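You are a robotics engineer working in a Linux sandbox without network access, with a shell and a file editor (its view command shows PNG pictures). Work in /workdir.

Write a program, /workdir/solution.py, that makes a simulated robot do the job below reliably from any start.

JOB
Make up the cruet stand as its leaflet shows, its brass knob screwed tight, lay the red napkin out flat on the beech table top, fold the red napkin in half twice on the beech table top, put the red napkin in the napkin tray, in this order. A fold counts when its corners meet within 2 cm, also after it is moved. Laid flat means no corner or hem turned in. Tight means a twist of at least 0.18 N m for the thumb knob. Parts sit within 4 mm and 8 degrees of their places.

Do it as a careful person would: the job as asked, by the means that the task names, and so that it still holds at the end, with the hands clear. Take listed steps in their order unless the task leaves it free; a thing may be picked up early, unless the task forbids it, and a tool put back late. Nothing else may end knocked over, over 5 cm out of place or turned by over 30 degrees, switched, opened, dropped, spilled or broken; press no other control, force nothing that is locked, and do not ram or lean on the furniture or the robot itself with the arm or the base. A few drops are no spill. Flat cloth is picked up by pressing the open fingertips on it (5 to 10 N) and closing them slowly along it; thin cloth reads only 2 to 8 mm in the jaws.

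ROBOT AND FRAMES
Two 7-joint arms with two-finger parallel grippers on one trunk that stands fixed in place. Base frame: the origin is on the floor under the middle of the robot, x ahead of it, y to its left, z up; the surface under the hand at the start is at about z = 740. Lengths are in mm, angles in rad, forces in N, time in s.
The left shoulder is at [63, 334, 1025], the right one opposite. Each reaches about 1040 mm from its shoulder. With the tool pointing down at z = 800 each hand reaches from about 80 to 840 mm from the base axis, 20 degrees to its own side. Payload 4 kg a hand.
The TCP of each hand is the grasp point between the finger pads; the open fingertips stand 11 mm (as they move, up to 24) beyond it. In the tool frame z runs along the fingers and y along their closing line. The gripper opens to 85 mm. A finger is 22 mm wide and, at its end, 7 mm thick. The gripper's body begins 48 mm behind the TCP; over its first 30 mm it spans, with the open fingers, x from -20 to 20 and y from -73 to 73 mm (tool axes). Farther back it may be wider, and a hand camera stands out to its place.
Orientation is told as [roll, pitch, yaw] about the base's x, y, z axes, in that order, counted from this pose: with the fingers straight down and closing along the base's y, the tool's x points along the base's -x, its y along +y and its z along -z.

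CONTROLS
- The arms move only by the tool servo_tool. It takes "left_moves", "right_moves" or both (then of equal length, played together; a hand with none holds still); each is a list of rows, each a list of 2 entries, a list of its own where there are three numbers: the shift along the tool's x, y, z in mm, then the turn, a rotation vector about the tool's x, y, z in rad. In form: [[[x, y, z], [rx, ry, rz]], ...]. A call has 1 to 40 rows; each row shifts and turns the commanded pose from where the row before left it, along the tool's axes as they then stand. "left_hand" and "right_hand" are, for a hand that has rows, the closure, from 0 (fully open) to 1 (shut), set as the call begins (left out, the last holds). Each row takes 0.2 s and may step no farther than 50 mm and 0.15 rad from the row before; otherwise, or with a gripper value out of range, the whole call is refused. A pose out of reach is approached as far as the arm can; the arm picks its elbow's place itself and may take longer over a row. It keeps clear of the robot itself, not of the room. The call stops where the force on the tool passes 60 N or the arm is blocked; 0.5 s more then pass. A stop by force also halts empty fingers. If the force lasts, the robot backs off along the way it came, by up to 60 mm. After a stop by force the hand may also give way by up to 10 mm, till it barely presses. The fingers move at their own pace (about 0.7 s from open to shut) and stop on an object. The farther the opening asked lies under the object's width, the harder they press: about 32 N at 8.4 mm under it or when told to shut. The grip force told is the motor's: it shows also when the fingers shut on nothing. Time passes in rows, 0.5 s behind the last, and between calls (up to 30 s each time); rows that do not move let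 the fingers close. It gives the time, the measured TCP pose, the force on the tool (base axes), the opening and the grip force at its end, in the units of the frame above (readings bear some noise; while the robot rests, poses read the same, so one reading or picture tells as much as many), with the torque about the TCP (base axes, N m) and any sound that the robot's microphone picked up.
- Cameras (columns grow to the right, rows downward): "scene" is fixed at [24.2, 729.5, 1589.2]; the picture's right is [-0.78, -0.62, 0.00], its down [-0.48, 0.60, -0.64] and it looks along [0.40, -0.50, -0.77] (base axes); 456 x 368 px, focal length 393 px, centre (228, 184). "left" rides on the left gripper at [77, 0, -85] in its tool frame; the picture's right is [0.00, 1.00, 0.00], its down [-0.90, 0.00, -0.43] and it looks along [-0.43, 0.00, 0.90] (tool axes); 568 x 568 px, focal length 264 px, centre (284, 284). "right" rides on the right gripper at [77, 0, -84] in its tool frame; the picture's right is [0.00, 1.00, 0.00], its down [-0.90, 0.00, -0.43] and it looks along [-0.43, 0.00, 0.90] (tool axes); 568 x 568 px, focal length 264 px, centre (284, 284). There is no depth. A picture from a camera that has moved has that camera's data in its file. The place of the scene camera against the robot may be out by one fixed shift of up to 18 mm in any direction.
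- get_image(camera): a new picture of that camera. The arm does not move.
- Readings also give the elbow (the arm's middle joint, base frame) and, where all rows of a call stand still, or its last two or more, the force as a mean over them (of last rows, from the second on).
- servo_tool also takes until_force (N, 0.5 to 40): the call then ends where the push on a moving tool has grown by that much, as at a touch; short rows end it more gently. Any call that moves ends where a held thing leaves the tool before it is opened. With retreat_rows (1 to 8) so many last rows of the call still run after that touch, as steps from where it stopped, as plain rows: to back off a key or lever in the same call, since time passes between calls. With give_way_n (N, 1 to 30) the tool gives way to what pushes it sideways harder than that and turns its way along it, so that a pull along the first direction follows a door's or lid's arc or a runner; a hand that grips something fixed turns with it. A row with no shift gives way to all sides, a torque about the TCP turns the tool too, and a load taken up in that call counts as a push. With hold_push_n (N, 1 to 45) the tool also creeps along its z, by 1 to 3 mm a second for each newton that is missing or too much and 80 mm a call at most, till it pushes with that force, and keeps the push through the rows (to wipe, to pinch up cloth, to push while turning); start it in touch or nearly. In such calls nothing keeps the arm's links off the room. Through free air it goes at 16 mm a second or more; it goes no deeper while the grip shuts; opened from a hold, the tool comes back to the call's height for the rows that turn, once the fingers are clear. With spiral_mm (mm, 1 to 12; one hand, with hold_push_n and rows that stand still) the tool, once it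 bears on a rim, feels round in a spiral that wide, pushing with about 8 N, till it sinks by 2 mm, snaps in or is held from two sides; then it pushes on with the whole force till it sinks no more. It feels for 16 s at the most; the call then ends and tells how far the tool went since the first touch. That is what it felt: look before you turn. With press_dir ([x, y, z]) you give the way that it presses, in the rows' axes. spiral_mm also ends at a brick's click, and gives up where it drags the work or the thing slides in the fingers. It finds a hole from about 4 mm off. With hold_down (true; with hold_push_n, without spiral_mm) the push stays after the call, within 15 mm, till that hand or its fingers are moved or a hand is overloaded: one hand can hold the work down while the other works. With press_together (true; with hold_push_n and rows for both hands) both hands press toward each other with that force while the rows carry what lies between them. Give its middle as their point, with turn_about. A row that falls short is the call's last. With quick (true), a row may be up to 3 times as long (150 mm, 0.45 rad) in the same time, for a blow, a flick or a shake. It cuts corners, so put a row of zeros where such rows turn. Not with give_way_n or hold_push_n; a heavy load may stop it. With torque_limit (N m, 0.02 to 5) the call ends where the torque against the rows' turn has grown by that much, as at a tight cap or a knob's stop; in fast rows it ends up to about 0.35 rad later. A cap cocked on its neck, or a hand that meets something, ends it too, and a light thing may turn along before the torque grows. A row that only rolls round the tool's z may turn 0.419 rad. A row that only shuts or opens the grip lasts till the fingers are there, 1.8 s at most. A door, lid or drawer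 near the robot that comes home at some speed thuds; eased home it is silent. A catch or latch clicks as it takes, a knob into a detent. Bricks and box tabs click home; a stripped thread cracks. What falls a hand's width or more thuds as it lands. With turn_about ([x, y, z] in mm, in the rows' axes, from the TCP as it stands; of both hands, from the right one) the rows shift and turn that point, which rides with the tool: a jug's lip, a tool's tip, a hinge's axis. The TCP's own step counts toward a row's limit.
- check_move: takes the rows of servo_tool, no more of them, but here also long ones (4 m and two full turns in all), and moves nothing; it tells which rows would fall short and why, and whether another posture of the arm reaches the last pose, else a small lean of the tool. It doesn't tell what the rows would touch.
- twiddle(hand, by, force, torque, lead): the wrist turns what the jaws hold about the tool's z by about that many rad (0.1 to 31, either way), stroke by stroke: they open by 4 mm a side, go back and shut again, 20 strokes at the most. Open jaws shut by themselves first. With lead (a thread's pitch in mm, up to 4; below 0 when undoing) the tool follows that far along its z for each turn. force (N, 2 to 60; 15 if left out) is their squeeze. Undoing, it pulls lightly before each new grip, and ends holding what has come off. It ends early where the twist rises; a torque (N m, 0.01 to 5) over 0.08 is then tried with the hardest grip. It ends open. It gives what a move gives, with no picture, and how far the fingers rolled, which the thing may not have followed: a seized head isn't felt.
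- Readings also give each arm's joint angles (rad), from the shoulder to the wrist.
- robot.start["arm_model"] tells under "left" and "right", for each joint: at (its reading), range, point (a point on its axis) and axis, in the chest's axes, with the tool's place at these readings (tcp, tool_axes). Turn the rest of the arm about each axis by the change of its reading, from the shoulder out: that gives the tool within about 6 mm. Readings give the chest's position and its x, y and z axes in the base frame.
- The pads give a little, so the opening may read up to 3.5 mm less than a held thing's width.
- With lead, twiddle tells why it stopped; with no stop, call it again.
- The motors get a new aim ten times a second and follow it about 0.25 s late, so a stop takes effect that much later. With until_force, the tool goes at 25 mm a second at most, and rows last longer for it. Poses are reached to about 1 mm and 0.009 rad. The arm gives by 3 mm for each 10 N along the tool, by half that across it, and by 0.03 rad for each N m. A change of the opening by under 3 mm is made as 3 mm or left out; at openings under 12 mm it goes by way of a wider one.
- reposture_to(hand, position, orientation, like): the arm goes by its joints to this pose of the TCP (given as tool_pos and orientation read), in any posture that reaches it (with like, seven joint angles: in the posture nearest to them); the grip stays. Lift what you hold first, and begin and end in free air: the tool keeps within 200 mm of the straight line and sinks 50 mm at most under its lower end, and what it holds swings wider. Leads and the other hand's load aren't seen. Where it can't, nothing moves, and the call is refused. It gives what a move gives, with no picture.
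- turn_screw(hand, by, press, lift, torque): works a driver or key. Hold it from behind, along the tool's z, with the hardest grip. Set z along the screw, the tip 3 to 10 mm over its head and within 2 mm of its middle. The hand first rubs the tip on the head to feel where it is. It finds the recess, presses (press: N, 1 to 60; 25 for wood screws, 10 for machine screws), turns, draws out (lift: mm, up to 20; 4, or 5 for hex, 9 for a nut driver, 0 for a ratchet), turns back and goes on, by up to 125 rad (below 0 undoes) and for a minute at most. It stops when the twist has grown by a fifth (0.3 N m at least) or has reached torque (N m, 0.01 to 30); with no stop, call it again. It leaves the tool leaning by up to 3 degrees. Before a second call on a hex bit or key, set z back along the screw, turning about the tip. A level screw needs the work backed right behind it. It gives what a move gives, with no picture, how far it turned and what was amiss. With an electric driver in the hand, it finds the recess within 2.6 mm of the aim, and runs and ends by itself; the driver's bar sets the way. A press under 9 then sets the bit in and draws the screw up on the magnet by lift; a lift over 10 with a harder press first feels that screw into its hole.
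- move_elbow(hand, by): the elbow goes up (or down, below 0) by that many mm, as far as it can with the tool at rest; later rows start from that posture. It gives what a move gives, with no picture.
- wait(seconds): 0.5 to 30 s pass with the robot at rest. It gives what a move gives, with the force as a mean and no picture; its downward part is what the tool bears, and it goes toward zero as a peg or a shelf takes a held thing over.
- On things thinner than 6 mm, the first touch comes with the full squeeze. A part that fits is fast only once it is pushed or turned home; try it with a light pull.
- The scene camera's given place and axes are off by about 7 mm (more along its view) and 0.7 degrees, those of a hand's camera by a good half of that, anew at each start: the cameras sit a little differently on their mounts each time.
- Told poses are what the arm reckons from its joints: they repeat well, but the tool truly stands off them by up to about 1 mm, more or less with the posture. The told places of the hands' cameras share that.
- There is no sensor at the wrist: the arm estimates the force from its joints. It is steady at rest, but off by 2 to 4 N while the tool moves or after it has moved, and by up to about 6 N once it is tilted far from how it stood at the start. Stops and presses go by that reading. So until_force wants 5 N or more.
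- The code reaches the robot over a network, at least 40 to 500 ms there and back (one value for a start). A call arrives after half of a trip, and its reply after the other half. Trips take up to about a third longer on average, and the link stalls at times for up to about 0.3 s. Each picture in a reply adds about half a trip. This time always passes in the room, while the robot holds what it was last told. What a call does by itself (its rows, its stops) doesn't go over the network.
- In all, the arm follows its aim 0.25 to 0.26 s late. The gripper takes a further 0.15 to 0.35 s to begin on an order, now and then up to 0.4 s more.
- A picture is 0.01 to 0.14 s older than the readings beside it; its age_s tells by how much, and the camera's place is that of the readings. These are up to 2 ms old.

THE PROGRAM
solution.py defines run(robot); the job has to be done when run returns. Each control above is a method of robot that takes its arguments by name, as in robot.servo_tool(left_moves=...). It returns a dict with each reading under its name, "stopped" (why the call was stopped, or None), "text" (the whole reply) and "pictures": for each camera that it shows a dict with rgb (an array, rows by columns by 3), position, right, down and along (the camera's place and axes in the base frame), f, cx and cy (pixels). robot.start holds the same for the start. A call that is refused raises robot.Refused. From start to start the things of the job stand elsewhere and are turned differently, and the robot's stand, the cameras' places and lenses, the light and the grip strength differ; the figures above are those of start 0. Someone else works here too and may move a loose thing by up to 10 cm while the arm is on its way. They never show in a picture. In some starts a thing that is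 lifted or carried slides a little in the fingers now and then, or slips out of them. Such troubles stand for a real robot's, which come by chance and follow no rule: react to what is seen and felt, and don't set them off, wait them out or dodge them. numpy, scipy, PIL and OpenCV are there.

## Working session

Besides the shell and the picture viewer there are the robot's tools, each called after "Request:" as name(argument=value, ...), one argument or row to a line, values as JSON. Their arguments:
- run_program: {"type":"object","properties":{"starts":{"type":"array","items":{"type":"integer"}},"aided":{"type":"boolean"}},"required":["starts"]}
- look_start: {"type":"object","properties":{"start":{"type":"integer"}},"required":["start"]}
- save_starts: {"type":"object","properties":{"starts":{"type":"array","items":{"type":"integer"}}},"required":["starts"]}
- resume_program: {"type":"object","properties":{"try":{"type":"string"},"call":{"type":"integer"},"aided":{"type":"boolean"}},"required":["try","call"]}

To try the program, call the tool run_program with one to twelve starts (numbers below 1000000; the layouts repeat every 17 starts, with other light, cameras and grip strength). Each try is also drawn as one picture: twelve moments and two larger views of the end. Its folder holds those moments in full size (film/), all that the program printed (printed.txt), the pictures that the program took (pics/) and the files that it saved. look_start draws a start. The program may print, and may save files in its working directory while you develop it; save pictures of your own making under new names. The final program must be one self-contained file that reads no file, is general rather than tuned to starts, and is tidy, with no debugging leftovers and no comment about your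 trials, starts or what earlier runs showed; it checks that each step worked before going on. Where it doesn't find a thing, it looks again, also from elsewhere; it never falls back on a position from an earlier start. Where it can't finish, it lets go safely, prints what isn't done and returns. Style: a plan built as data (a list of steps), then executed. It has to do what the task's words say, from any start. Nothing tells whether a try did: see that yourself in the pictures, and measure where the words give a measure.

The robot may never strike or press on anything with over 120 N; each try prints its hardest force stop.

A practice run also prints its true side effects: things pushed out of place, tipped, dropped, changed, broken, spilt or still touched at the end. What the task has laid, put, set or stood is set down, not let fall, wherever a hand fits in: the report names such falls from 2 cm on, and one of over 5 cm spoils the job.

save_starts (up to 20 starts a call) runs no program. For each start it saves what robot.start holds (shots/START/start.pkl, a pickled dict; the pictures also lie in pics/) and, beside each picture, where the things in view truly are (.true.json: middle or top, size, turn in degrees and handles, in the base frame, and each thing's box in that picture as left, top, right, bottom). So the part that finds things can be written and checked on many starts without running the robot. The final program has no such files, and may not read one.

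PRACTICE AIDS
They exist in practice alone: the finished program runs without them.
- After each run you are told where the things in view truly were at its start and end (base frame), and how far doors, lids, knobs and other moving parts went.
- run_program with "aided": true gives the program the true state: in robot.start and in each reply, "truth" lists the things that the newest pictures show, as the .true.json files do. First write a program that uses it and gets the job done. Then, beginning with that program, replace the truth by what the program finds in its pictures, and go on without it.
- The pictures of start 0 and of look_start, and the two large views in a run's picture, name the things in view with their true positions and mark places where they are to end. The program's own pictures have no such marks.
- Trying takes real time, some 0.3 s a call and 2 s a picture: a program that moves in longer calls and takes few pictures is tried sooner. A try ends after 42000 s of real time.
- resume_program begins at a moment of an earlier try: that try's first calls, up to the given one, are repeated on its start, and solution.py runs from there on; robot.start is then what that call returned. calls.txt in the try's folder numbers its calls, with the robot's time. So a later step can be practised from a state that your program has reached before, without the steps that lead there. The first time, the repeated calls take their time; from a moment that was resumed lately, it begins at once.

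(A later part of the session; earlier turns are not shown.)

```bash
cd /workdir; cat src/h_napkin.py
```

```text
# ---------------------------------------------------------------- the napkin's steps

HALF = SIDE / 2


class Napkin:
    """Spreading, folding and stowing the napkin."""

    def __init__(self, place, cruet):
        self.place, self.body, self.cruet = place, place.body, cruet
        self.hands = ClothHands(place)
        self.tray = self.basket = self.spot = self.cloth = self.jutting = None
        self.surveys, self.stalls, self.folded, self.ply, self.depth = 0, 0, False, 2.2, 0

    # ---- looking

    def survey(self):
        """Find the tray and the basket, and choose the spot on the beech top with the most room."""
        place = self.place
        aside = 45 * heading(2.4 * self.surveys) * min(self.surveys, 1)
        self.surveys += 1
        self.body.heeds_losses = False
        place.park("left")
        views = [place.view_from("right", aside + [x, y, 1060], down(0, lean))
                 for x, y, lean in ((420, -350, 0), (420, -50, 0), (600, -50, 0.2), (600, -350, 0.2))]
        if self.spot is None:
            calibrate(place.eyes["right"], views)
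        self.tray, self.basket = (find_box(views, kind, place.table) for kind in (TRAY, BASKET))
        spots = mesh(max(place.table.front + 180, 480) + np.arange(0, 30, 10),
                     place.table.left - np.arange(340, 560, 5), LYING).reshape(-1, 3)
        cloud = self.obstacles()
        room = (np.abs(spots[:, None, :2] - cloud[None, cloud[:, 2] < 790, :2]) - [30, 0]).max(2).min(1)
        self.spot = spots[np.argmax(np.minimum(room, 215) - 0.15 * np.abs(spots[:, 1] - 30))]

    def obstacles(self):
        return np.vstack([self.cruet.obstacles(None)[::3], *(part for box in (self.tray, self.basket) for part in (box.cloud(), box.lid()))])

    def look(self):
        """The napkin as it shows from over the work spot, else from other sides."""
        self.hands.part()
        self.place.park("left")
        views = [self.place.view_from("right", at(self.spot, 1040), TOOL_DOWN)]
        for aside in ([120, -220, 0], [-60, -220, 0], [0, 120, 0], None):
            try:
                self.cloth = Cloth(views, self.spot, 480)
                if self.cloth.is_whole() or aside is None:
                    return self.cloth
            except Failed:
                if aside is None:
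                    raise
            views.append(self.place.view_from("right", at(self.spot + aside, 1060), down(0, 0.2 * (aside[0] > 0))))

    # ---- spreading

    def draw_out(self, box):
        """Drag the napkin from a box onto the work spot by a bit of it that lies in a corner."""
        place, hands, hand = self.place, self.hands, "right"
        yaw = bearing(box.middle - self.body.arms[hand].shoulder)
        views = [place.view_from(hand, at(box.middle - 110 * heading(yaw), 930), down(yaw, 0.25))]
        if box is self.basket:
            box = self.basket = find_box(views, BASKET, place.table)
        heap, goal = Cloth(views, box.middle, 170, box.kind.floor + 8), self.spot + [-135, 165, 0]
        corner = min((box.point(box.kind.half * signs, box.kind.floor) for signs in itertools.product((1, -1), repeat=2)),
                     key=lambda point: apart(point, goal - 65 * LEFTWARD))
        closing = box.axes[:, 1]
        axes, rim = hands.level_axes(hand, corner, closing), box.cloud()
        spots = heap.plane[::3, ::3].reshape(-1, 3) + UP * (11 * abs(axes[2, 0]) - 8)
        spots = spots[np.all([heap.covers(spots + by * closing) for by in (-20, 0, 20)], 0) & (box.outside_by(spots) < -12)]
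        point = next((spot for spot in spots[np.argsort(np.linalg.norm(spots - corner, axis=1))]
                      if clearance(*tips_at(spot, axes, 36), 36, rim) > 7), None)
        if point is None:
            raise Failed(f"the fingers find no place to take the napkin in the {box.kind.name}")
        hands.pinch(heap, {hand: point}, closing, {hand: axes}, 36)
        self.drag(hand, point, closing, goal)

    def drag(self, hand, point, closing, goal, height=75):
        """Draw the pinched napkin to a point of the table, at first so high above it, and let go."""
        hands, way, axes = self.hands, unit(at(goal - point, 0)), self.body.aim[hand][1]
        stops = (at(point + min(9000 / height, apart(point, goal) / 2) * way, TABLE + height),
                 at(goal - min(100, apart(point, goal) / 3) * way, TABLE + max(35, height / 3.6)), at(goal, TABLE + 10))

        def winds_up(turned):
            poses = [hands.reaching(hand, stop, turned) for stop in stops]
            return any(abs(self.body.foresee(hand, poses[:count])[0][6]) > 2.7 for count in (1, 2, 3))

        yaws = wrap(2 * (bearing(way) - bearing(closing))) / 2 + np.array(sorted(np.arange(-2.4, 2.5, 0.3), key=abs))
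        choices = [down(bearing(axes[:, 1]) - np.pi / 2 + yaw) for yaw in yaws if abs(yaw) < 2]
        turned = next(itertools.filterfalse(winds_up, choices), axes)
        hands.lead({hand: at(hands.tips(hand), TABLE + min(height, 200))}, {hand: axes})
        for stop in stops:
            hands.lead({hand: stop}, {hand: turned})
        hands.release(hand, heading(bearing(turned[:, 1])))

    def pinch_axes(self, points):
        """Tool axes with which both hands can pinch at {hand: point}, if there are any."""
        line, cloud = unit(points["left"] - points["right"]), self.obstacles()
        poses = {h: self.hands.reaching(h, points[h], facing(line), 48) for h in HANDS}
        stretch = max(self.body.arms[hand].stretch(*pose) for hand, pose in poses.items())
        if apart(*points.values()) > 170 and (abs(line[0]) < 0.8 or stretch < 0.93) and all(
                points[h][0] > self.place.table.front + 12 and abs(pose[1][2, 1]) < 0.04 and pose[1][2, 2] < -0.93
                and clearance(*pose, 48, cloud) > 6 for h, pose in poses.items()):
            return {hand: pose[1] for hand, pose in poses.items()}
        return None

    def holds(self, cloth):
        """Pairs of points to lift the napkin by, the best first: neighbouring corners, else tips far apart.

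        Hung from opposite corners it would fold onto itself, so a lone corner is taken some way along its edge.
        Where it lies double, the fingers nip the very edge, so as to take only the layer that sticks out."""
        options, peaks = [], cloth.peaks()
        pairs = list(itertools.permutations(peaks, 2))
        double = cloth.area < 0.6 * SIDE ** 2 and (self.stalls or self.folded) or cloth.area < 0.5 * SIDE ** 2
        ends = {id(first): first.point for first, second in pairs if apart(first.point, second.point) > 380}
        for first, second in pairs:
            gap, points = apart(first.point, second.point), [p.point + 36 * p.inward for p in (first, second)]
            line = unit(second.point - first.point)
            apex = id(second) in ends and min(apart(first.point, end) for end in ends.values()) > 205
            likely = first.likeness > 0.45 or cloth.area > 0.65 * SIDE ** 2 or apex
            if likely and 0.45 < first.inward @ line < 0.9 and 250 < gap < 345:
                inward = across(line) * np.sign(across(line) @ first.inward)
                points = [peak.point + along * line + 10 * inward for peak, along in ((first, 35), (second, -35))]
                options.append((1000 + 200 * (first.likeness + second.likeness) - abs(gap - SIDE) / 2,
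                                [cloth.edge(point + 15 * inward, -inward) - 3 * inward if double and id(peak) not in ends
                                 else point for peak, point in zip((first, second), points)]))
                continue
            if first.likeness > 0.65 and gap > 345:
                for sign in (1, -1):
                    edge, inward = (turn(UP * side * np.pi / 4) @ first.inward for side in (sign, -sign))
                    length = apart(first.point, cloth.edge(first.point + 12 * first.inward, edge))
                    options.append((gap + length, [first.point + np.clip(length - 22, 21, 105) * edge + 26 * inward, points[1]]))
            options.append((gap, points))
        for peak, sign in itertools.product(peaks, (1, -1)):
            end = cloth.straight_end(peak.point, sign)
            length, line = apart(peak.point, end), unit(end - peak.point)
            if peak.likeness > 0.65 and 225 < length < 345 and not double:
                inward = across(line) * np.sign(across(line) @ peak.inward)
                options.append((250 + length, [cloth.edge(peak.point + along * line + 25 * inward, -inward) + 10 * inward
                                               for along in (35, length - 15)]))
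        holds = []
        for _, points in sorted(options, key=lambda option: -option[0]):
            points = dict(zip(HANDS, sorted(points, key=lambda point: -point[1])))
            if apart(*points.values()) > 0.6 * max(apart(*p) for _, p in options) and self.pinch_axes(points) \
                    and all(max(apart(points[h], other[h]) for h in HANDS) > 40 for other in holds):
                holds.append(points)
        return holds

    def thickest(self, cloth, points):
        """How thick a pinch may be: a nip at the very edge is to take one layer only."""
        return np.inf if cloth.covers(np.array(list(points.values()))).any() else self.ply + 0.25

    def gather(self, cloth):
        """Drag the napkin onto the work spot with one hand, by the bit nearest to where that is to end."""
        goal, cloud = self.spot + [-135, 165, 0], self.obstacles()
        for peak in sorted(cloth.peaks(), key=lambda peak: apart(peak.point, goal) - 1000 * (apart(peak.point, goal) > 150)):
            point, hand = peak.point + 30 * peak.inward, "left" if peak.point[1] > self.spot[1] + 80 else "right"
            axes = self.hands.level_axes(hand, point, peak.inward)
            if point[0] > self.place.table.front + 12 and min(box.outside_by(point) for box in (self.tray, self.basket)) > 0 \
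                    and clearance(*tips_at(point, axes, 48), 48, cloud) > 6:
                self.place.park(OTHER[hand])
                self.hands.pinch(cloth, {hand: point}, peak.inward, {hand: axes})
                return self.drag(hand, point, peak.inward, goal if apart(point, goal) > 150 else self.spot + [100, -100, 0])
        raise Failed("the fingers find no place to take the napkin")

    def peel(self, cloth):
        """Nip the edge of a bundle beside its best corner and lift it high, so that its layers fall open."""
        goal, cloud = self.spot + [-135, 165, 0], self.obstacles()
        choices = [(peak, turn(UP * sign * np.pi / 4) @ peak.inward, turn(UP * -sign * np.pi / 4) @ peak.inward)
                   for peak in sorted(cloth.peaks(), key=lambda peak: -peak.likeness) for sign in (1, -1)]
        for peak, edge, inward in choices[self.stalls // 3 % 4:] + choices:
            point = cloth.edge(peak.point + 30 * edge + 30 * inward, -inward) - 3 * inward
            hand = "left" if point[1] > self.spot[1] + 80 else "right"
            axes = self.hands.level_axes(hand, point, edge)
            if point[0] > self.place.table.front + 12 and clearance(*tips_at(point, axes, 48), 48, cloud) > 6:
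                self.place.park(OTHER[hand])
                self.hands.pinch(cloth, {hand: point}, edge, {hand: axes}, thickest=self.thickest(cloth, {hand: point}))
                return self.drag(hand, self.spot + [150, -160, 0], edge, goal, 410)
        raise Failed("the fingers find no place to take the napkin")

    def take(self, cloth, points):
        """Pinch the napkin with both hands, closing along the line between them."""
        hands, line = self.hands, unit(points["left"] - points["right"])
        hands.pinch(cloth, points, line, {h: hands.reaching(h, points[h], facing(line), 48)[1] for h in HANDS},
                    thickest=self.thickest(cloth, points))
        DEV(self, "pinched", 2)

    def hang(self, points, widest):
        """Lift the napkin by two points and pull it taut between them over the work spot; tells the hands' distance."""
        hands, span = self.hands, apart(*points.values())
        hands.carry(sum(points.values()) / 2, unit(points["left"] - points["right"]), span, 110, 25)
        hands.carry(self.spot, LEFTWARD, span - 15, 335, 30)
        return hands.tauten(self.spot, 335, widest)

    def draw_down(self, span, way):
        """Lay the hanging napkin onto the work spot, drawing it one way along a lane with room for the hands.

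        Hung by two corners and drawn ahead, it goes over the table's edge, which combs its lower corners out."""
        if way[0] > 0 and 205 < span < 262:
            start = at([self.place.table.front - 32, self.spot[1]], LYING)
            end = self.spot[0] + 145 - start[0]
            profile = (0, 320), (0, 190), (90, 160), (200, 115), (end - 70, 60), (end, 10)
        else:
            hang = np.interp(span, [240, 340], [SIDE - 25, 235])
            start = np.maximum(self.spot - way * (hang - 90), [305, -np.inf, 0])
            profile = (0, hang + 30), (0, hang - 3), (70, hang - 38), (0.52 * hang, 0.58 * hang), (hang - 30, 60), (hang + 55, 10)
        stops, cloud = [(start + along * way, height) for along, height in profile], self.obstacles()

        def worth(lane):
            shift, slack = lane
            room = min(clearance(*tips_at(at(middle + (shift + sign * (span - slack + 52) / 2) * LEFTWARD, TABLE + height),
                                          down(np.pi), 52), 52, cloud) for middle, height in stops[3:] for sign in (1, -1))
            return min(room, 20) - 0.02 * abs(shift - max(span / 2 - 130, 0)) - 0.1 * slack

        shift, slack = max(itertools.product(np.arange(-60, 91, 15), (0, 40, 80, 120)), key=worth)
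        for middle, height in stops[:-1]:
            self.hands.carry(middle + shift * LEFTWARD, LEFTWARD, span - slack, height)
        self.hands.set_down(stops[-1][0] + shift * LEFTWARD, way, span - slack, (-18, -17, -14, -4, 0))

    def hem(self, cloth, outward):
        """Where the hands take the two corners of the spread napkin's far or near hem."""
        corners = {hand: cloth.corner(outward, sign * cloth.directions()[1]) for hand, sign in SIDES.items()}
        line, outward = crosswise(corners, outward)
        return {h: cloth.edge(corners[h] - 35 * sign * line - 25 * outward, outward) - 10 * outward for h, sign in SIDES.items()}

    def lay_flat(self):
        """Hang the napkin up and lay it down till it is spread, with no corner turned in."""
        for _ in range(14):
            before, cloth = self.cloth, self.look()
            self.stalls = self.stalls + 1 if before and abs(cloth.area - before.area) < 0.06 * SIDE ** 2 else 0
            spread, holds, ahead = cloth.area / SIDE ** 2, self.holds(cloth), cloth.directions()[0]
            flaws = cloth.flaws(0.55) if spread > 0.88 else []
            ways = sorted((-ahead, ahead), key=lambda way: sum(way @ flaw > 0 for flaw in flaws)) if spread > 0.88 else ()
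            holds = [hem for hem in (self.hem(cloth, way) for way in ways) if self.pinch_axes(hem)][:1 + (self.stalls > 3)] or holds
< truncated 31 characters >.stalls // 2 % len(holds)] if holds else None
            DEV(self, "look", 1, cloth, points)
            log(">>   flaws", len(flaws), [round(p.likeness * 100) for p in cloth.peaks()])
            if spread > 0.915 and not flaws:
                return
            boxes = [box for box in (self.basket, self.tray) if np.mean(box.outside_by(cloth.outline) < 10) > 0.6]
            if boxes:
                self.draw_out(boxes[0])
            elif spread < 0.28 and (self.folded or self.stalls % 3 == 2):
                self.peel(cloth)
            elif points:
                way = AHEAD * np.sign(across(points["left"] - points["right"]) @ (cloth.middle - points["left"]))
                self.take(cloth, points)
                self.draw_down(self.hang(points, 380), AHEAD if flaws and self.stalls else way)
            else:
                self.gather(cloth)
            self.folded = self.folded and bool(boxes)
        raise Failed("the napkin would not lie flat")

    # ---- folding

    def corners_ahead(self, expected, way, line, within):
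        """The corners that the hands are to fold onto, as their own cameras show them."""
        seen = {h: Cloth([self.place.look(h).unmasked()], expected[h], 140).tip(1.3 * way + sign * line) + way
                for h, sign in SIDES.items()}
        log(">>   goals", *(g.round().astype(int).tolist() for g in seen.values()))
        return {hand: seen[hand] if apart(seen[hand], expected[hand]) < within else expected[hand] for hand in HANDS}

    def fold_once(self):
        """Hang the napkin by its near corners, draw its lower half onto the table over the edge and bring the upper half back."""
        hands, points, way = self.hands, self.hem(self.cloth, -self.cloth.directions()[0]), -AHEAD
        self.take(self.cloth, points)
        if not all(1.4 < self.body.width(hand) < 2.7 for hand in HANDS):
            hands.unpinch(crosswise(points, way)[0])
            raise Failed("the fingers did not take the corners cleanly")
        span = self.hang(points, 270)
        if not 213 < span < 231:
            self.draw_down(span, way)
            raise Failed("the fingers took too much or too little of the corners")
        self.folded, self.ply = True, max(map(self.body.width, HANDS))
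        front = self.place.table.front
        hem = at([front + 36, max(self.tray.cloud()[:, 1].max() + 185, np.interp(front, [250, 400], [90, 30]))], LYING)
        for along, height in ((-68, 320), (-68, 215), (20, 170), (80, 135), (166, 135)):
            hands.carry(hem + along * AHEAD, LEFTWARD, span, height)
        DEV(self, "pulled", 2)
        goals = {hand: hem + sign * HALF * LEFTWARD for hand, sign in SIDES.items()}
        for within, stops in ((0, ((102, 115), (45, 64))), (40, ((20, 45),)), (15, ((12, 38),))):
            goals = self.corners_ahead(goals, -AHEAD, LEFTWARD, within) if within else goals
            DEV(self, "goal", 2)
            line, way = crosswise(goals, way)
            ends = {h: goals[h] - 15 * way - 46 * sign * line for h, sign in SIDES.items()}
            line, way = crosswise(ends, way)
            for back, height in stops:
                hands.carry(sum(ends.values()) / 2 - back * way, line, span, height, 15)
        hands.set_down(sum(ends.values()) / 2, way, min(span, apart(*ends.values())), (12, 5, 0, 0, 0))

    def jut_spot(self, hand, cloth, twist, ys):
        """The first of these places along the table's edge with room for the folded napkin and for the hand that takes its corner."""
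        cloud, side = self.obstacles(), SIDES[hand]
        length = np.ptp(cloth.outline @ cloth.directions()[1])
        for least_yaw, y in itertools.product(np.arange(SPLAY[hand] - 0.01, -0.27, -0.1), ys):
            corner = at([self.place.table.front - JUT[hand], y], LYING)
            ahead, outward = ((cloud - corner) @ turn(UP * twist) * [1, side, 0]).T[:2]
            if not np.any((ahead < HALF + 12) & (-length - 12 < outward) & (outward < 26)) and all(
                    self.hands.clamping(hand, corner + [JUT[hand] - 18, slack, 0], cloud, least_yaw) for slack in (-6, 6)):
                return corner
        raise Failed("there is no room for the napkin at the table's edge")

    def jut(self, hand, twist, ys):
        """Slide the folded napkin till its near corner on this hand's side juts over the table's edge; tells where to take it."""
        place, side, cloth = self.place, SIDES[hand], self.cloth
        goal = self.jut_spot(hand, cloth, twist, ys)
        place.park(OTHER[hand])
        for tries in range(4):
            view = place.view_from(hand, at([place.table.front + 45, cloth.middle[1] + 40 * side], 1000), down(np.pi))
            cloth = self.cloth = Cloth([view], cloth.middle, 330)
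            ahead, left = cloth.directions()
            inner = cloth.edge(cloth.tip(side * left - ahead) + 35 * (ahead - side * left), side * left)
            near = inner - ahead * cloth.extent(inner, -ahead, -side * left, range(10, 30, 3))
            depth = cloth.extent(near + 60 * ahead, ahead, -side * left, range(45, 110, 5))
            brink = place.table.brink(view, near + 60 * side * left)
            if near[0] > brink - 12:
                self.depth = depth
            near = self.jutting = near - ahead * max(self.depth - depth, 0)
            goal[0] = brink - JUT[hand] - self.hands.shortfall
            DEV(self, "jut", 1, cloth)
            log(">>   by", (goal - near).round(), round(twist - bearing(ahead), 2), "depth", round(self.depth), "goal", goal)
            if np.all(np.abs([*(goal - near)[:2], twist - bearing(ahead)]) < np.array([4, 8, 0.05]) * (1 + tries / 3)):
                return cloth.edge(near + (brink - 6 - near[0]) * ahead - 25 * side * left, side * LEFTWARD) * [0, 1, 1] + (brink - 18) * AHEAD
            offset = np.array([85, -80 * side, 0])
            self.hands.slide(hand, near + turn(UP * bearing(ahead)) @ offset, goal + turn(UP * twist) @ offset, (bearing(ahead), twist))
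            cloth.middle = cloth.middle + goal - near
        raise Failed("the corner does not jut over the table's edge")

    def fold_twice(self):
        """Turn the left end of the strip over onto the right end, held by its corners and by its spine."""
        hands, arm = self.hands, self.body.arms["right"]
        ys = np.arange(100, 360, 5)
        easy = max(y for y in ys if arm.stretch(*tips_at([self.place.table.front + 137, y + 15, TABLE], TOOL_DOWN)) < 0.97)
        edge = self.jut("left", 0.17, sorted(ys[ys < easy + 45], key=lambda y: abs(y - easy)))
        ahead, left = self.cloth.directions()
        ends, goals = ({h: self.cloth.corner(way, -sign * ahead) for h, sign in SIDES.items()} for way in (left, -left))
        ends["left"] = self.jutting
        spine = self.cloth.edge(ends["right"] - 20 * ahead - 30 * left, left)
        leaned = [down(bearing(-ahead), lean) for lean in np.arange(0.08, -0.4, -0.04)]
        way = hands.clamp("left", edge, self.obstacles(), self.ply - 0.45)
        hands.clasp(self.cloth, "right", spine, left, next((r for r in leaned if arm.stretch(*tips_at(spine, r)) < 0.985), leaned[-1]))
        held = {hand: hands.tips(hand) for hand in HANDS}
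        yaws = np.array([bearing(way), 2 * bearing(left) - bearing(way)]) + np.pi / 2
        lands = {h: goals[h] + (ends[h] - held[h]) @ left * left + ((held[h] - ends[h]) @ ahead + 6 - 2 * sign) * ahead
                 for h, sign in SIDES.items()}
        for share, lead, lean in ((0.06, 0, 0.65), (0.18, 0, 0.45), (0.33, 0, 0.25), (0.5, 0, 0.1), (0.7, 0.03, 0), (0.85, 0.08, 0)):
            shares = {"left": share, "right": share + lead}
            hands.lead_close({h: at(held[h] + s * (lands[h] - held[h]), TABLE + min(108 * (4 * s * (1 - s)) ** 0.8, 210 - 200 * s))
                              for h, s in shares.items()},
                             {"left": down(np.interp(share, [0.3, 0.9], yaws), lean, -np.pi / 2),
                              "right": turn(AHEAD * 0.62 * share ** 2) @ down(bearing(-ahead), 0.24)})
            DEV(self, f"over{share}")
        hands.release("right", -left, 30)
        self.place.park("right")
        self.land_corner(goals["left"], lands["left"] - goals["left"], left, yaws[1])

    def land_corner(self, goal, tab, left, yaw):
        """Lay the corner in the left hand onto the one under it, the fingers as flat as the room and the reach allow."""
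        hands, arm, cloud = self.hands, self.body.arms["left"], self.obstacles()

        def fits(lean):
            pose = tips_at(goal + tab - 20 * left + (11 + 18 * np.sin(lean)) * UP, down(yaw, lean, np.pi / 2), 36)
            return clearance(*pose, 36, cloud) > 2 and arm.stretch(pose[0] + 70 * UP, pose[1]) < 0.95

        lean = next(filter(fits, np.arange(0.85, 0.3, -0.05)), 0.3)
        for within, stops in ((35, ((17, 25, 0.2),)), (12, ((7, 17, 0.75 * lean), (0, 12, lean)))):
            seen = Cloth([self.place.look("left").unmasked()], goal, 140).tip(across(left) - 1.5 * left)
            log(">>   goal", seen, goal)
            goal = seen if apart(seen, goal) < within else goal
            for back, height, slant in stops:
                hands.lead_close({"left": at(goal + tab + back * left, TABLE + height)}, {"left": down(yaw, slant, np.pi / 2)})
        DEV(self, "landed")
        hands.release("left", -left)
        DEV(self, "open")

    def check_corner(self, side, level):
        """Look closely at the near corner on one side, and make sure that the layers meet there."""
        hands, (ahead, left), cloud = self.hands, self.cloth.directions(), self.obstacles()
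        corner, poses = self.cloth.tip(side * left - ahead), []
        for aside in (0, 25, 50, 75):
            point = at(corner - [10, side * aside, 0], TABLE + 66)
            axes = hands.tipped({"right": point}, {"right": down(np.pi)})["right"]
            poses.append(hands.reaching("right", point, axes, FULL_OPENING))
        position, axes = max(poses, key=lambda pose: min(clearance(*pose, FULL_OPENING, cloud), 8))
        self.place.travel("right", position, axes, opening=FULL_OPENING)
        self.body.go("right", position, axes)
        view = self.place.look("right")
        hands.rise(["right"], 110)
        if not Cloth([view], corner, 110, level, 600).layers_meet(-ahead, side * left):
            raise Failed("the corners of the napkin do not meet")

    def check_fold(self, length):
        """Make sure that the napkin lies on the table as a neat rectangle, so long from left to right, its corners together."""
        cloth = self.look()
        DEV(self, "strip" if length > HALF else "packet", 1, cloth)
        size = np.array([np.ptp(cloth.outline @ way) for way in cloth.directions()[::-1]])
        log(">>   size", size.round(), round(cloth.area / length / HALF, 2))
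        if np.abs(size - [length, HALF]).max() > 40 or abs(cloth.area / (length * HALF) - 1) > 0.25:
            raise Failed("the napkin does not lie folded")
        if min(box.outside_by(cloth.outline).min() for box in (self.tray, self.basket)) < -12:
            raise Failed("the napkin does not lie on the table")
        for side in (1, -1) if length > HALF else (-1,):
            self.check_corner(side, LYING + 2 * SIDE / length)

    # ---- stowing

    def stow(self):
        """Draw the folded napkin by all four corners over the tray's rim, low, so that its layers stay together."""
        hands, hand = self.hands, "right"
        tray = self.tray = find_box([self.place.view_from(hand, at(self.tray.middle, 1040), TOOL_DOWN)], TRAY, self.place.table)
        edge = self.jut(hand, -0.08, self.cloth.tip(-LEFTWARD)[1] + np.arange(0, 320, 5))
        way = hands.clamp(hand, edge, self.obstacles(), 1.4, lift=True)
        start, yaw = hands.tips(hand), wrap(4 * tray.angle) / 4
        ahead, right = heading(yaw), heading(yaw - np.pi / 2)
        stops = [(start + [10, -16, 4], 0.8), (start + [70, -66, 24], 0.8)]
        stops += [(tray.middle + back * -ahead + aside * right + height * UP, lean)
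                  for back, aside, height, lean in ((-40, -60, 110, 0.5), (0, -12, 95, 0.5), (48, 22, 50, 0.4), (72, 40, 16, 0.25))]
        for point, lean in stops:
            hands.lead_close({hand: point}, {hand: down(bearing(way) - np.pi / 2, lean, bearing(-way))})
            DEV(self, "drag", 2)
        hands.release(hand, way)

    def check_tray(self):
        """Make sure that the napkin lies in the tray, still folded."""
        view = self.place.view_from("right", at(self.tray.middle, 1000), TOOL_DOWN)
        tray = find_box([view], TRAY, self.place.table)
        if apart(tray.middle, self.tray.middle) > 25:
            self.tray = tray
        cloth = self.cloth = Cloth([view], self.tray.middle, 200, TRAY.floor + 6)
        DEV(self, "stowed", 1, cloth)
        size = np.array([np.ptp(cloth.outline @ way) for way in cloth.directions()[::-1]])
        log(">>   size", size.round(), round(cloth.area / HALF ** 2, 2), round(self.tray.outside_by(cloth.outline).max()))
        if self.tray.outside_by(cloth.outline).max() > 0 or size.max() > HALF + 50:
            raise Failed("the napkin does not lie folded in the tray")
        self.check_corner(-1, TRAY.floor + 5)

    def put_down(self):
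        """Bring what the hands still hold down onto the table."""
        hands = self.hands
        hands.holding = tuple(hand for hand in hands.holding if not hands.empty([hand]))
        here = {hand: hands.tips(hand) for hand in hands.holding}
        axes, height = {h: self.body.aim[h][1] for h in here}, max((point[2] - TABLE for point in here.values()), default=0)
        if len(here) == 1 and height > 150:
            hand, = here
            hands.part()
            self.place.park(OTHER[hand])
            self.drag(hand, self.spot + [130, -130, 0], axes[hand][:, 1], self.spot + [-135, 165, 0], 340)
        elif here:
            hands.holding, middle = (), sum(here.values()) / len(here)
            inward = middle + AHEAD * max(self.place.table.front + 40 - min(point[0] for point in here.values()), 0)
            high, low = ((self.spot + 90 * AHEAD, height), (self.spot - 120 * AHEAD, 20)), ((inward, height + 10), (inward, 20))
            for goal, level in high if height > 150 else low:
                hands.lead({h: at(p - middle + goal, TABLE + level) for h, p in here.items()}, axes)

    def let_go(self):
        """Put the napkin down and draw the hands clear, even if a part of that fails."""
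        body, hands = self.body, self.hands
        for action in (lambda: body.play({hand: [body.aim[hand]] * 3 for hand in HANDS}), self.put_down,
                       lambda: hands.assume(dict(body.aim), 50), lambda: hands.rise(HANDS, 60), hands.part,
                       *(functools.partial(self.place.withdraw, hand) for hand in HANDS)):
            with contextlib.suppress(Failed):
                action()
        hands.holding = ()
```

```bash
cd /workdir; cat src/g_hands.py
```

```text
# ---------------------------------------------------------------- handling cloth

SIDES = {"left": 1, "right": -1}
OTHER = {"left": "right", "right": "left"}
AHEAD, LEFTWARD = np.eye(3)[:2]


def tips_at(point, axes, opening=0.0):
    """The pose that puts the fingertips at a point."""
    return np.asarray(point, float) - axes[:, 2] * tip_reach(opening), axes


def stance(anchors, outward, axes, inner, outer, height=0.0, tilt=0.0):
    """Poses and opening that put the pads so far outward of {hand: anchor}, the outer finger raised by a tilt."""
    opening, lean = outer - inner, turn(across(outward) * -tilt)
    offset = outward * (inner + opening / 2 * np.cos(tilt)) + UP * (height + (opening / 2 + 7) * abs(np.sin(tilt)))
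    return {h: tips_at(point + offset, lean @ axes[h], opening) for h, point in anchors.items()}, opening


def crosswise(points, way):
    """The direction from the right hand's point to the left one's, and the one square to it that is nearest to `way`."""
    line = unit(at(points["left"] - points["right"], 0))
    return line, across(line) * np.sign(across(line) @ way)


def facing(line):
    """Tool axes that close along a line from right to left, with the camera ahead."""
    return down(bearing(line) + np.pi / 2)


def clamp_way(edge, way, tab):
    """Poses and openings for taking an edge that juts over the table's: leaned far along `way`, the camera on the table's side."""
    axes = down(bearing(way) + np.pi / 2 * np.sign(way[1]), 0.92 + 0.05 * way[1], bearing(-way))
    edge, closing, stances = edge + 0.6 * tab * min(way[0], 0) * AHEAD, axes[:, 1] * np.sign(axes[2, 1]), []
    for inward, height, opening in ((-30, 35, 72), (-30, -42, 72), (tab - 2, -42, 72), (tab - 2, -18, 38), (tab - 1, -4, 16), (tab, 5, 0)):
        shy = max(5 + way[0] * (90 - inward), 0) * (opening > 20)
        stances.append((tips_at(edge - inward * way - shy * AHEAD + height * UP + opening / 2 * closing, axes, opening), opening))
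    return stances


JUT = {"left": 28.0, "right": 32.0}  # how far a corner is slid over the table's edge
TAB = {"left": 24.0, "right": 32.0}  # how deep it is taken between the pads
SPLAY = {"left": 0.0, "right": 0.15}  # how far the hand should then be turned away from that edge


class ClothHands:
    """The ways in which the fingers take, carry and let go of cloth."""

    def __init__(self, place):
        self.place, self.body = place, place.body
        self.holding, self.shortfall, self.idle_forces = (), 0, {hand: [0.0] for hand in HANDS}

    def tips(self, hand):
        position, axes = self.body.pose(hand)
        return position + axes[:, 2] * tip_reach(self.body.width(hand))

    def reaching(self, hand, point, axes, opening=0.0):
        """The pose with the fingertips at a point, leaned as far as it takes to reach there."""
        axes = self.body.leaning(hand, tips_at(point, axes, opening)[0], axes, 0.985)
        return tips_at(point, axes, opening)

    def level_axes(self, hand, point, closing):
        """Tool axes that close along a level direction, leaned about it as far as it takes to reach a point."""
        arm = self.body.arms[hand]
        outward = across(closing) * np.sign(across(closing) @ (point - arm.shoulder))
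        leaned = [down(bearing(outward), lean) for lean in np.arange(0, 0.8, 0.04)]
        return next((axes for axes in leaned if arm.stretch(*tips_at(point + 50 * UP, axes)) < 0.98), leaned[-1])

    def empty(self, hands):
        return [hand for hand in hands if self.body.width(hand) < 0.2]

    def check_hold(self):
        for hand in self.empty(self.holding):
            raise Failed(f"the napkin is not in the {hand} hand")

    def lead(self, points, axes, step=20.0, **options):
        """Move the shut fingertips of one hand or both straight to {hand: point}, keeping hold of the cloth."""
        poses = {h: self.reaching(h, p, axes[h]) for h, p in points.items()}
        for _ in range(2):
            touched = self.body.move(poses, step, **options)
            self.check_hold()
            if touched or not self.body.now["stopped"]:
                break
        return touched

    def cramped(self, hand, position, axes):
        """Whether the wrist would be nearer to the shoulder than the elbow allows."""
        return self.body.arms[hand].stretch(position, axes) < 0.365

    def tipped(self, points, axes):
        """These axes for {hand: point} close by the robot, the wrists tipped forward as far as the elbows need."""
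        for lean in np.arange(0, 0.5, 0.04):
            tipped = {hand: turn(LEFTWARD * lean) @ axes[hand] for hand in points}
            if not any(self.cramped(hand, *tips_at(point - 12 * AHEAD, tipped[hand])) for hand, point in points.items()):
                break
        return tipped

    def lead_close(self, points, axes):
        self.lead(points, self.tipped(points, axes))

    def carry(self, middle, line, span, height, step=20.0, **options):
        """Bring both hands onto a line, so high above the table."""
        points = {hand: at(middle + sign * span / 2 * line, TABLE + height) for hand, sign in SIDES.items()}
        return self.lead(points, dict.fromkeys(HANDS, facing(line)), step, **options)

    def pull(self):
        return (self.body.force("right") - self.body.force("left"))[1]

    def tauten(self, middle, height, widest):
        """Draw the hands apart till the cloth between them is straight, and tell their distance."""
        span, slack = 0.0, self.pull()
        for _ in range(3):
            touched = self.carry(middle, LEFTWARD, widest, height, 10, until_force=5)
            before, span = span, apart(*map(self.tips, HANDS))
            if not touched or span - before < 15 or before and self.pull() > slack + 7:
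                break
        DEV(self, f"taut{span:.0f}", 2)
        return span - 8

    def hover(self, poses, opening):
        """Bring the hands, from their own sides, over some poses, and tell what they see from there."""
        middle = np.mean([p for p, _ in poses.values()], 0)
        for hand, (position, axes) in sorted(poses.items(), reverse=True):
            self.place.travel(hand, at(position + 50 * unit(position - middle), CLEAR), axes, opening=opening)
        self.assume({h: self.reaching(h, at(p, TABLE + 70), r) for h, (p, r) in poses.items()}, opening)
        return {hand: self.place.look(hand) for hand in poses}

    def descend(self, poses, opening):
        self.assume(poses, opening, 30)
        for hand, pose in poses.items():
            self.body.settle(hand, *pose, 1.0)
            self.idle_forces[hand].append(self.body.force(hand)[2])

    def reading(self, hands, force):
        """What these hands read when they truly press with a force."""
        return float(force + np.clip(max(np.median(self.idle_forces[hand][-5:]) for hand in hands) - 0.5, 0, 5))

    def assume(self, poses, opening, step=45.0):
        self.body.move(poses, step, opening=dict.fromkeys(poses, opening))

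    def bear(self, stances, force):
        """Press down on the cloth in the first stance, and keep pressing while the fingers go through the others."""
        body = self.body
        for (last, _), (poses, opening) in zip([stances[0], *stances], stances):
            rows = 7 if poses is last else 3
            body.play({h: [(at(p, body.aim[h][0][2] + min(p[2] - last[h][0][2], 0)), r)] * rows for h, (p, r) in poses.items()},
                      dict.fromkeys(poses, opening), hold_push_n=self.reading(poses, force))
            body.aim.update({hand: body.pose(hand) for hand in poses})
            DEV(self, f"w{opening:.0f}", 3)

    def squeeze(self, hands, **options):
        """Fingers that met thin cloth may rest on it lightly: ease them and shut again till they press."""
        body = self.body
        for _ in range(3):
            light = {h: body.width(h) + 2.5 for h in hands if body.now[h + "_grip_force"] < 16 and not self.empty([h])}
            for openings in (light, dict.fromkeys(light, 0)) if light else ():
                body.play({hand: [body.aim[hand]] for hand in light}, openings, **options)

    def pinch(self, cloth, points, closing, axes, opening=48, thickest=np.inf):
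        """Gather the cloth at {hand: point} between the fingertips.

        A hand that misses tries again farther in, and one that gets too many layers farther out."""
        poses, _ = stance({h: p + 8 * UP for h, p in points.items()}, closing, axes, -opening / 2, opening / 2)
        views, width = self.hover(poses, opening), self.body.width
        poses = {h: (p + cloth.shift_in(views[h], p), r) for h, (p, r) in poses.items()}
        self.descend(poses, opening)
        self.holding = tuple(points)
        for force, most in ((6.5, thickest), (8, thickest), (9, np.inf), (10, np.inf)):
            self.bear([(poses, opening), (poses, 0)], force)
            self.squeeze(poses)
            thick = [hand for hand in poses if 3.2 < width(hand) <= most]
            if thick:
                self.rise(thick, 16)
            poses = {h: (p + (7 if width(h) < 0.6 else -7) * unit(at(cloth.middle - p, 0)), r)
                     for h, (p, r) in poses.items() if not 0.6 <= width(h) <= most}
            if not poses:
                return
            log(">>   missed", *((h, width(h)) for h in poses))
            self.rise(poses, 14)
            self.assume({h: (p + 6 * UP, r) for h, (p, r) in poses.items()}, opening)
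            self.assume(poses, opening)
        raise Failed("the fingers do not get hold of the napkin")

    def set_down(self, middle, way, span, beyond=(0, 0, 0, 0, 0)):
        """Land two pinched corners, coming from so far beyond and moving inward, so that their tips trail out."""
        line = across(way) * np.sign(across(way)[1])
        for along, height, wider in zip(beyond, (27, 18, 9, 4, 4), (4, -14, -30, -26, 0)):
            self.carry(middle + along * way, line, span + wider, height, 8)
        DEV(self, "laid", 2)
        self.unpinch(line)

    def unpinch(self, line):
        """Press both pinches on the table and open them outward, which draws their ridges flat."""
        poses, self.holding = dict(self.body.aim), ()
        self.bear([({h: (p + SIDES[h] * opening / 2 * line, r) for h, (p, r) in poses.items()}, opening)
                   for opening in (0, 18, 36, 52)], 6)
        DEV(self, "unpinched", 2)
        self.rise(poses)

    def slide(self, hand, point, goal, yaws):
        """Press the open fingertips on the folded cloth, and slide and turn it with all its layers."""
        ends = [at(end, TABLE + 9) for end in (point, goal)]
        upright = self.tipped({hand: min(ends, key=lambda end: apart(end, self.body.arms[hand].shoulder))}, {hand: down(np.pi)})[hand]
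        start, end = (tips_at(tips, turn(UP * yaw) @ upright, 64) for tips, yaw in zip(ends, yaws))
        self.place.travel(hand, *start, opening=64)
        self.descend({hand: start}, 64)
        self.bear([({hand: start}, 64)], 7)
        self.body.go(hand, at(end[0], self.body.aim[hand][0][2]), end[1], step=10, swing=0.05, hold_push_n=self.reading([hand], 7))
        self.rise([hand])

    def rise(self, hands, by=70):
        self.body.move({h: self.reaching(h, self.tips(h) + by * UP, self.body.aim[h][1], self.body.width(h)) for h in hands})

    def clamping(self, hand, edge, cloud, least_yaw):
        """The direction to lean to and the stances for a clamp for which the arm has room, if there is one."""
        for yaw in np.arange(0.2, least_yaw, -0.05):
            way = heading(SIDES[hand] * (np.pi / 2 + yaw))
            stances = clamp_way(edge, way, TAB[hand])
            if not any(self.cramped(hand, *pose) for pose, _ in stances) \
                    and all(clearance(*pose, opening, cloud) > 1 for pose, opening in stances[1:3]):
                return way, stances
        return None

    def clamp(self, hand, edge, cloud, thinnest, lift=False):
        """Take a corner that juts over the table's edge by its faces: one finger lifts it from below, the other comes down on it."""
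        body, clamping = self.body, self.clamping(hand, edge, cloud, -0.3)
        if clamping is None:
            raise Failed("the arm has no room to take the corner")
        way, stances = clamping
        position, axes = stances[0][0]
        log(">>   way", way.round(2), axes[2, 2].round(2))
        self.assume({hand: (at(position, 1000), axes)}, 72)
        for index, (pose, opening) in enumerate(stances):
            self.assume({hand: pose}, opening, 10 if index else 30)
            if not index:
                body.call("move_elbow", hand=hand, by=200)
                log(">>   elbow", body.now[hand + "_elbow"], body.joints(hand))
                if body.joints(hand)[1] < 0:
                    raise Failed("the arm's shoulder has turned over")
            DEV(self, f"c{opening}", 2)
        self.holding = hand,
        self.squeeze([hand])
        self.check_hold()
        if body.width(hand) < thinnest or lift and self.leaves_layer(hand, edge, way):
            self.assume({hand: stances[-1][0]}, 0, 10)
            self.release(hand, way)
            self.shortfall = (self.shortfall + 5) % 15
            raise Failed("the fingers did not take all layers")
        self.shortfall = 0
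        return way

    def leaves_layer(self, hand, edge, way):
        """Lift a clamped corner, and tell whether a layer has stayed on the table under it."""
        self.body.shift(hand, 36 * UP - 6 * way, step=12)
        under = at(edge, LYING) + mesh(np.arange(16, 34, 2), -SIDES[hand] * np.arange(8, 22, 2), 0).reshape(-1, 3)
        red = self.place.look(hand).tint_at("red", under) > 0
        log(">>   behind", red.mean().round(2))
        DEV(self, "lifted")
        return red.mean() > 0.3

    def clasp(self, cloth, hand, edge, outward, axes):
        """Take the folded cloth beside its spine: one finger pins it while the other pushes its edge up to that one."""
        view = self.hover(*stance({hand: edge}, outward, {hand: axes}, -31, 8))[hand]
        pins = {hand: at(edge + cloth.shift_in(view, edge) - 31 * outward, TABLE + 10)}
        stances = [stance(pins, outward, {hand: axes}, 0, w, tilt=-2 / (w + 7)) for w in (39, 31, 23, 16)]
        self.descend(*stances[0])
        self.bear(stances, 7)
        position, axes = self.body.aim[hand]
        self.bear([({hand: (position - 5 * outward, axes)}, 0)], 4)
        self.holding += hand,
        self.squeeze([hand])
        self.check_hold()
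        DEV(self, "clasped")

    def release(self, hand, ahead, sweep=0):
        """Open the fingers without pushing on the cloth behind or under them, sweep its end ahead, and rise."""
        self.holding, axes = tuple(other for other in self.holding if other != hand), self.body.aim[hand][1]
        point = self.tips(hand) + 14 * ahead + 18 * abs(axes[2, 1]) * UP
        for by in sorted({0, sweep}):
            self.assume({hand: self.reaching(hand, point + by * (ahead - 0.4 * UP), axes, 36)}, 36, 7)
        DEV(self, "released" + hand, 2)
        self.rise([hand], 70)

    def part(self):
        """Raise both hands off the cloth and draw each to its own side."""
        body = self.body
        here = {hand: body.aim[hand][0] for hand in HANDS}
        gap = apart(*here.values())
        if gap < 330:
            away = unit(at(here["left"] - here["right"], 0)) * max(20, 100 - gap / 2)
            inward = AHEAD * max(self.place.table.front + 170 - max(point[0] for point in here.values()), 0)
            for rise, spread in ((CLEAR + 20, away), (CLEAR + 60, away + 20 * unit(away) + 110 * LEFTWARD)):
                goals = {h: at(here[h] + s * spread + inward, max(here[h][2], rise)) for h, s in SIDES.items()}
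                body.move({h: (p, body.leaning(h, p, facing(-body.aim[h][1][:, 1]), 0.985)) for h, p in goals.items()})
```

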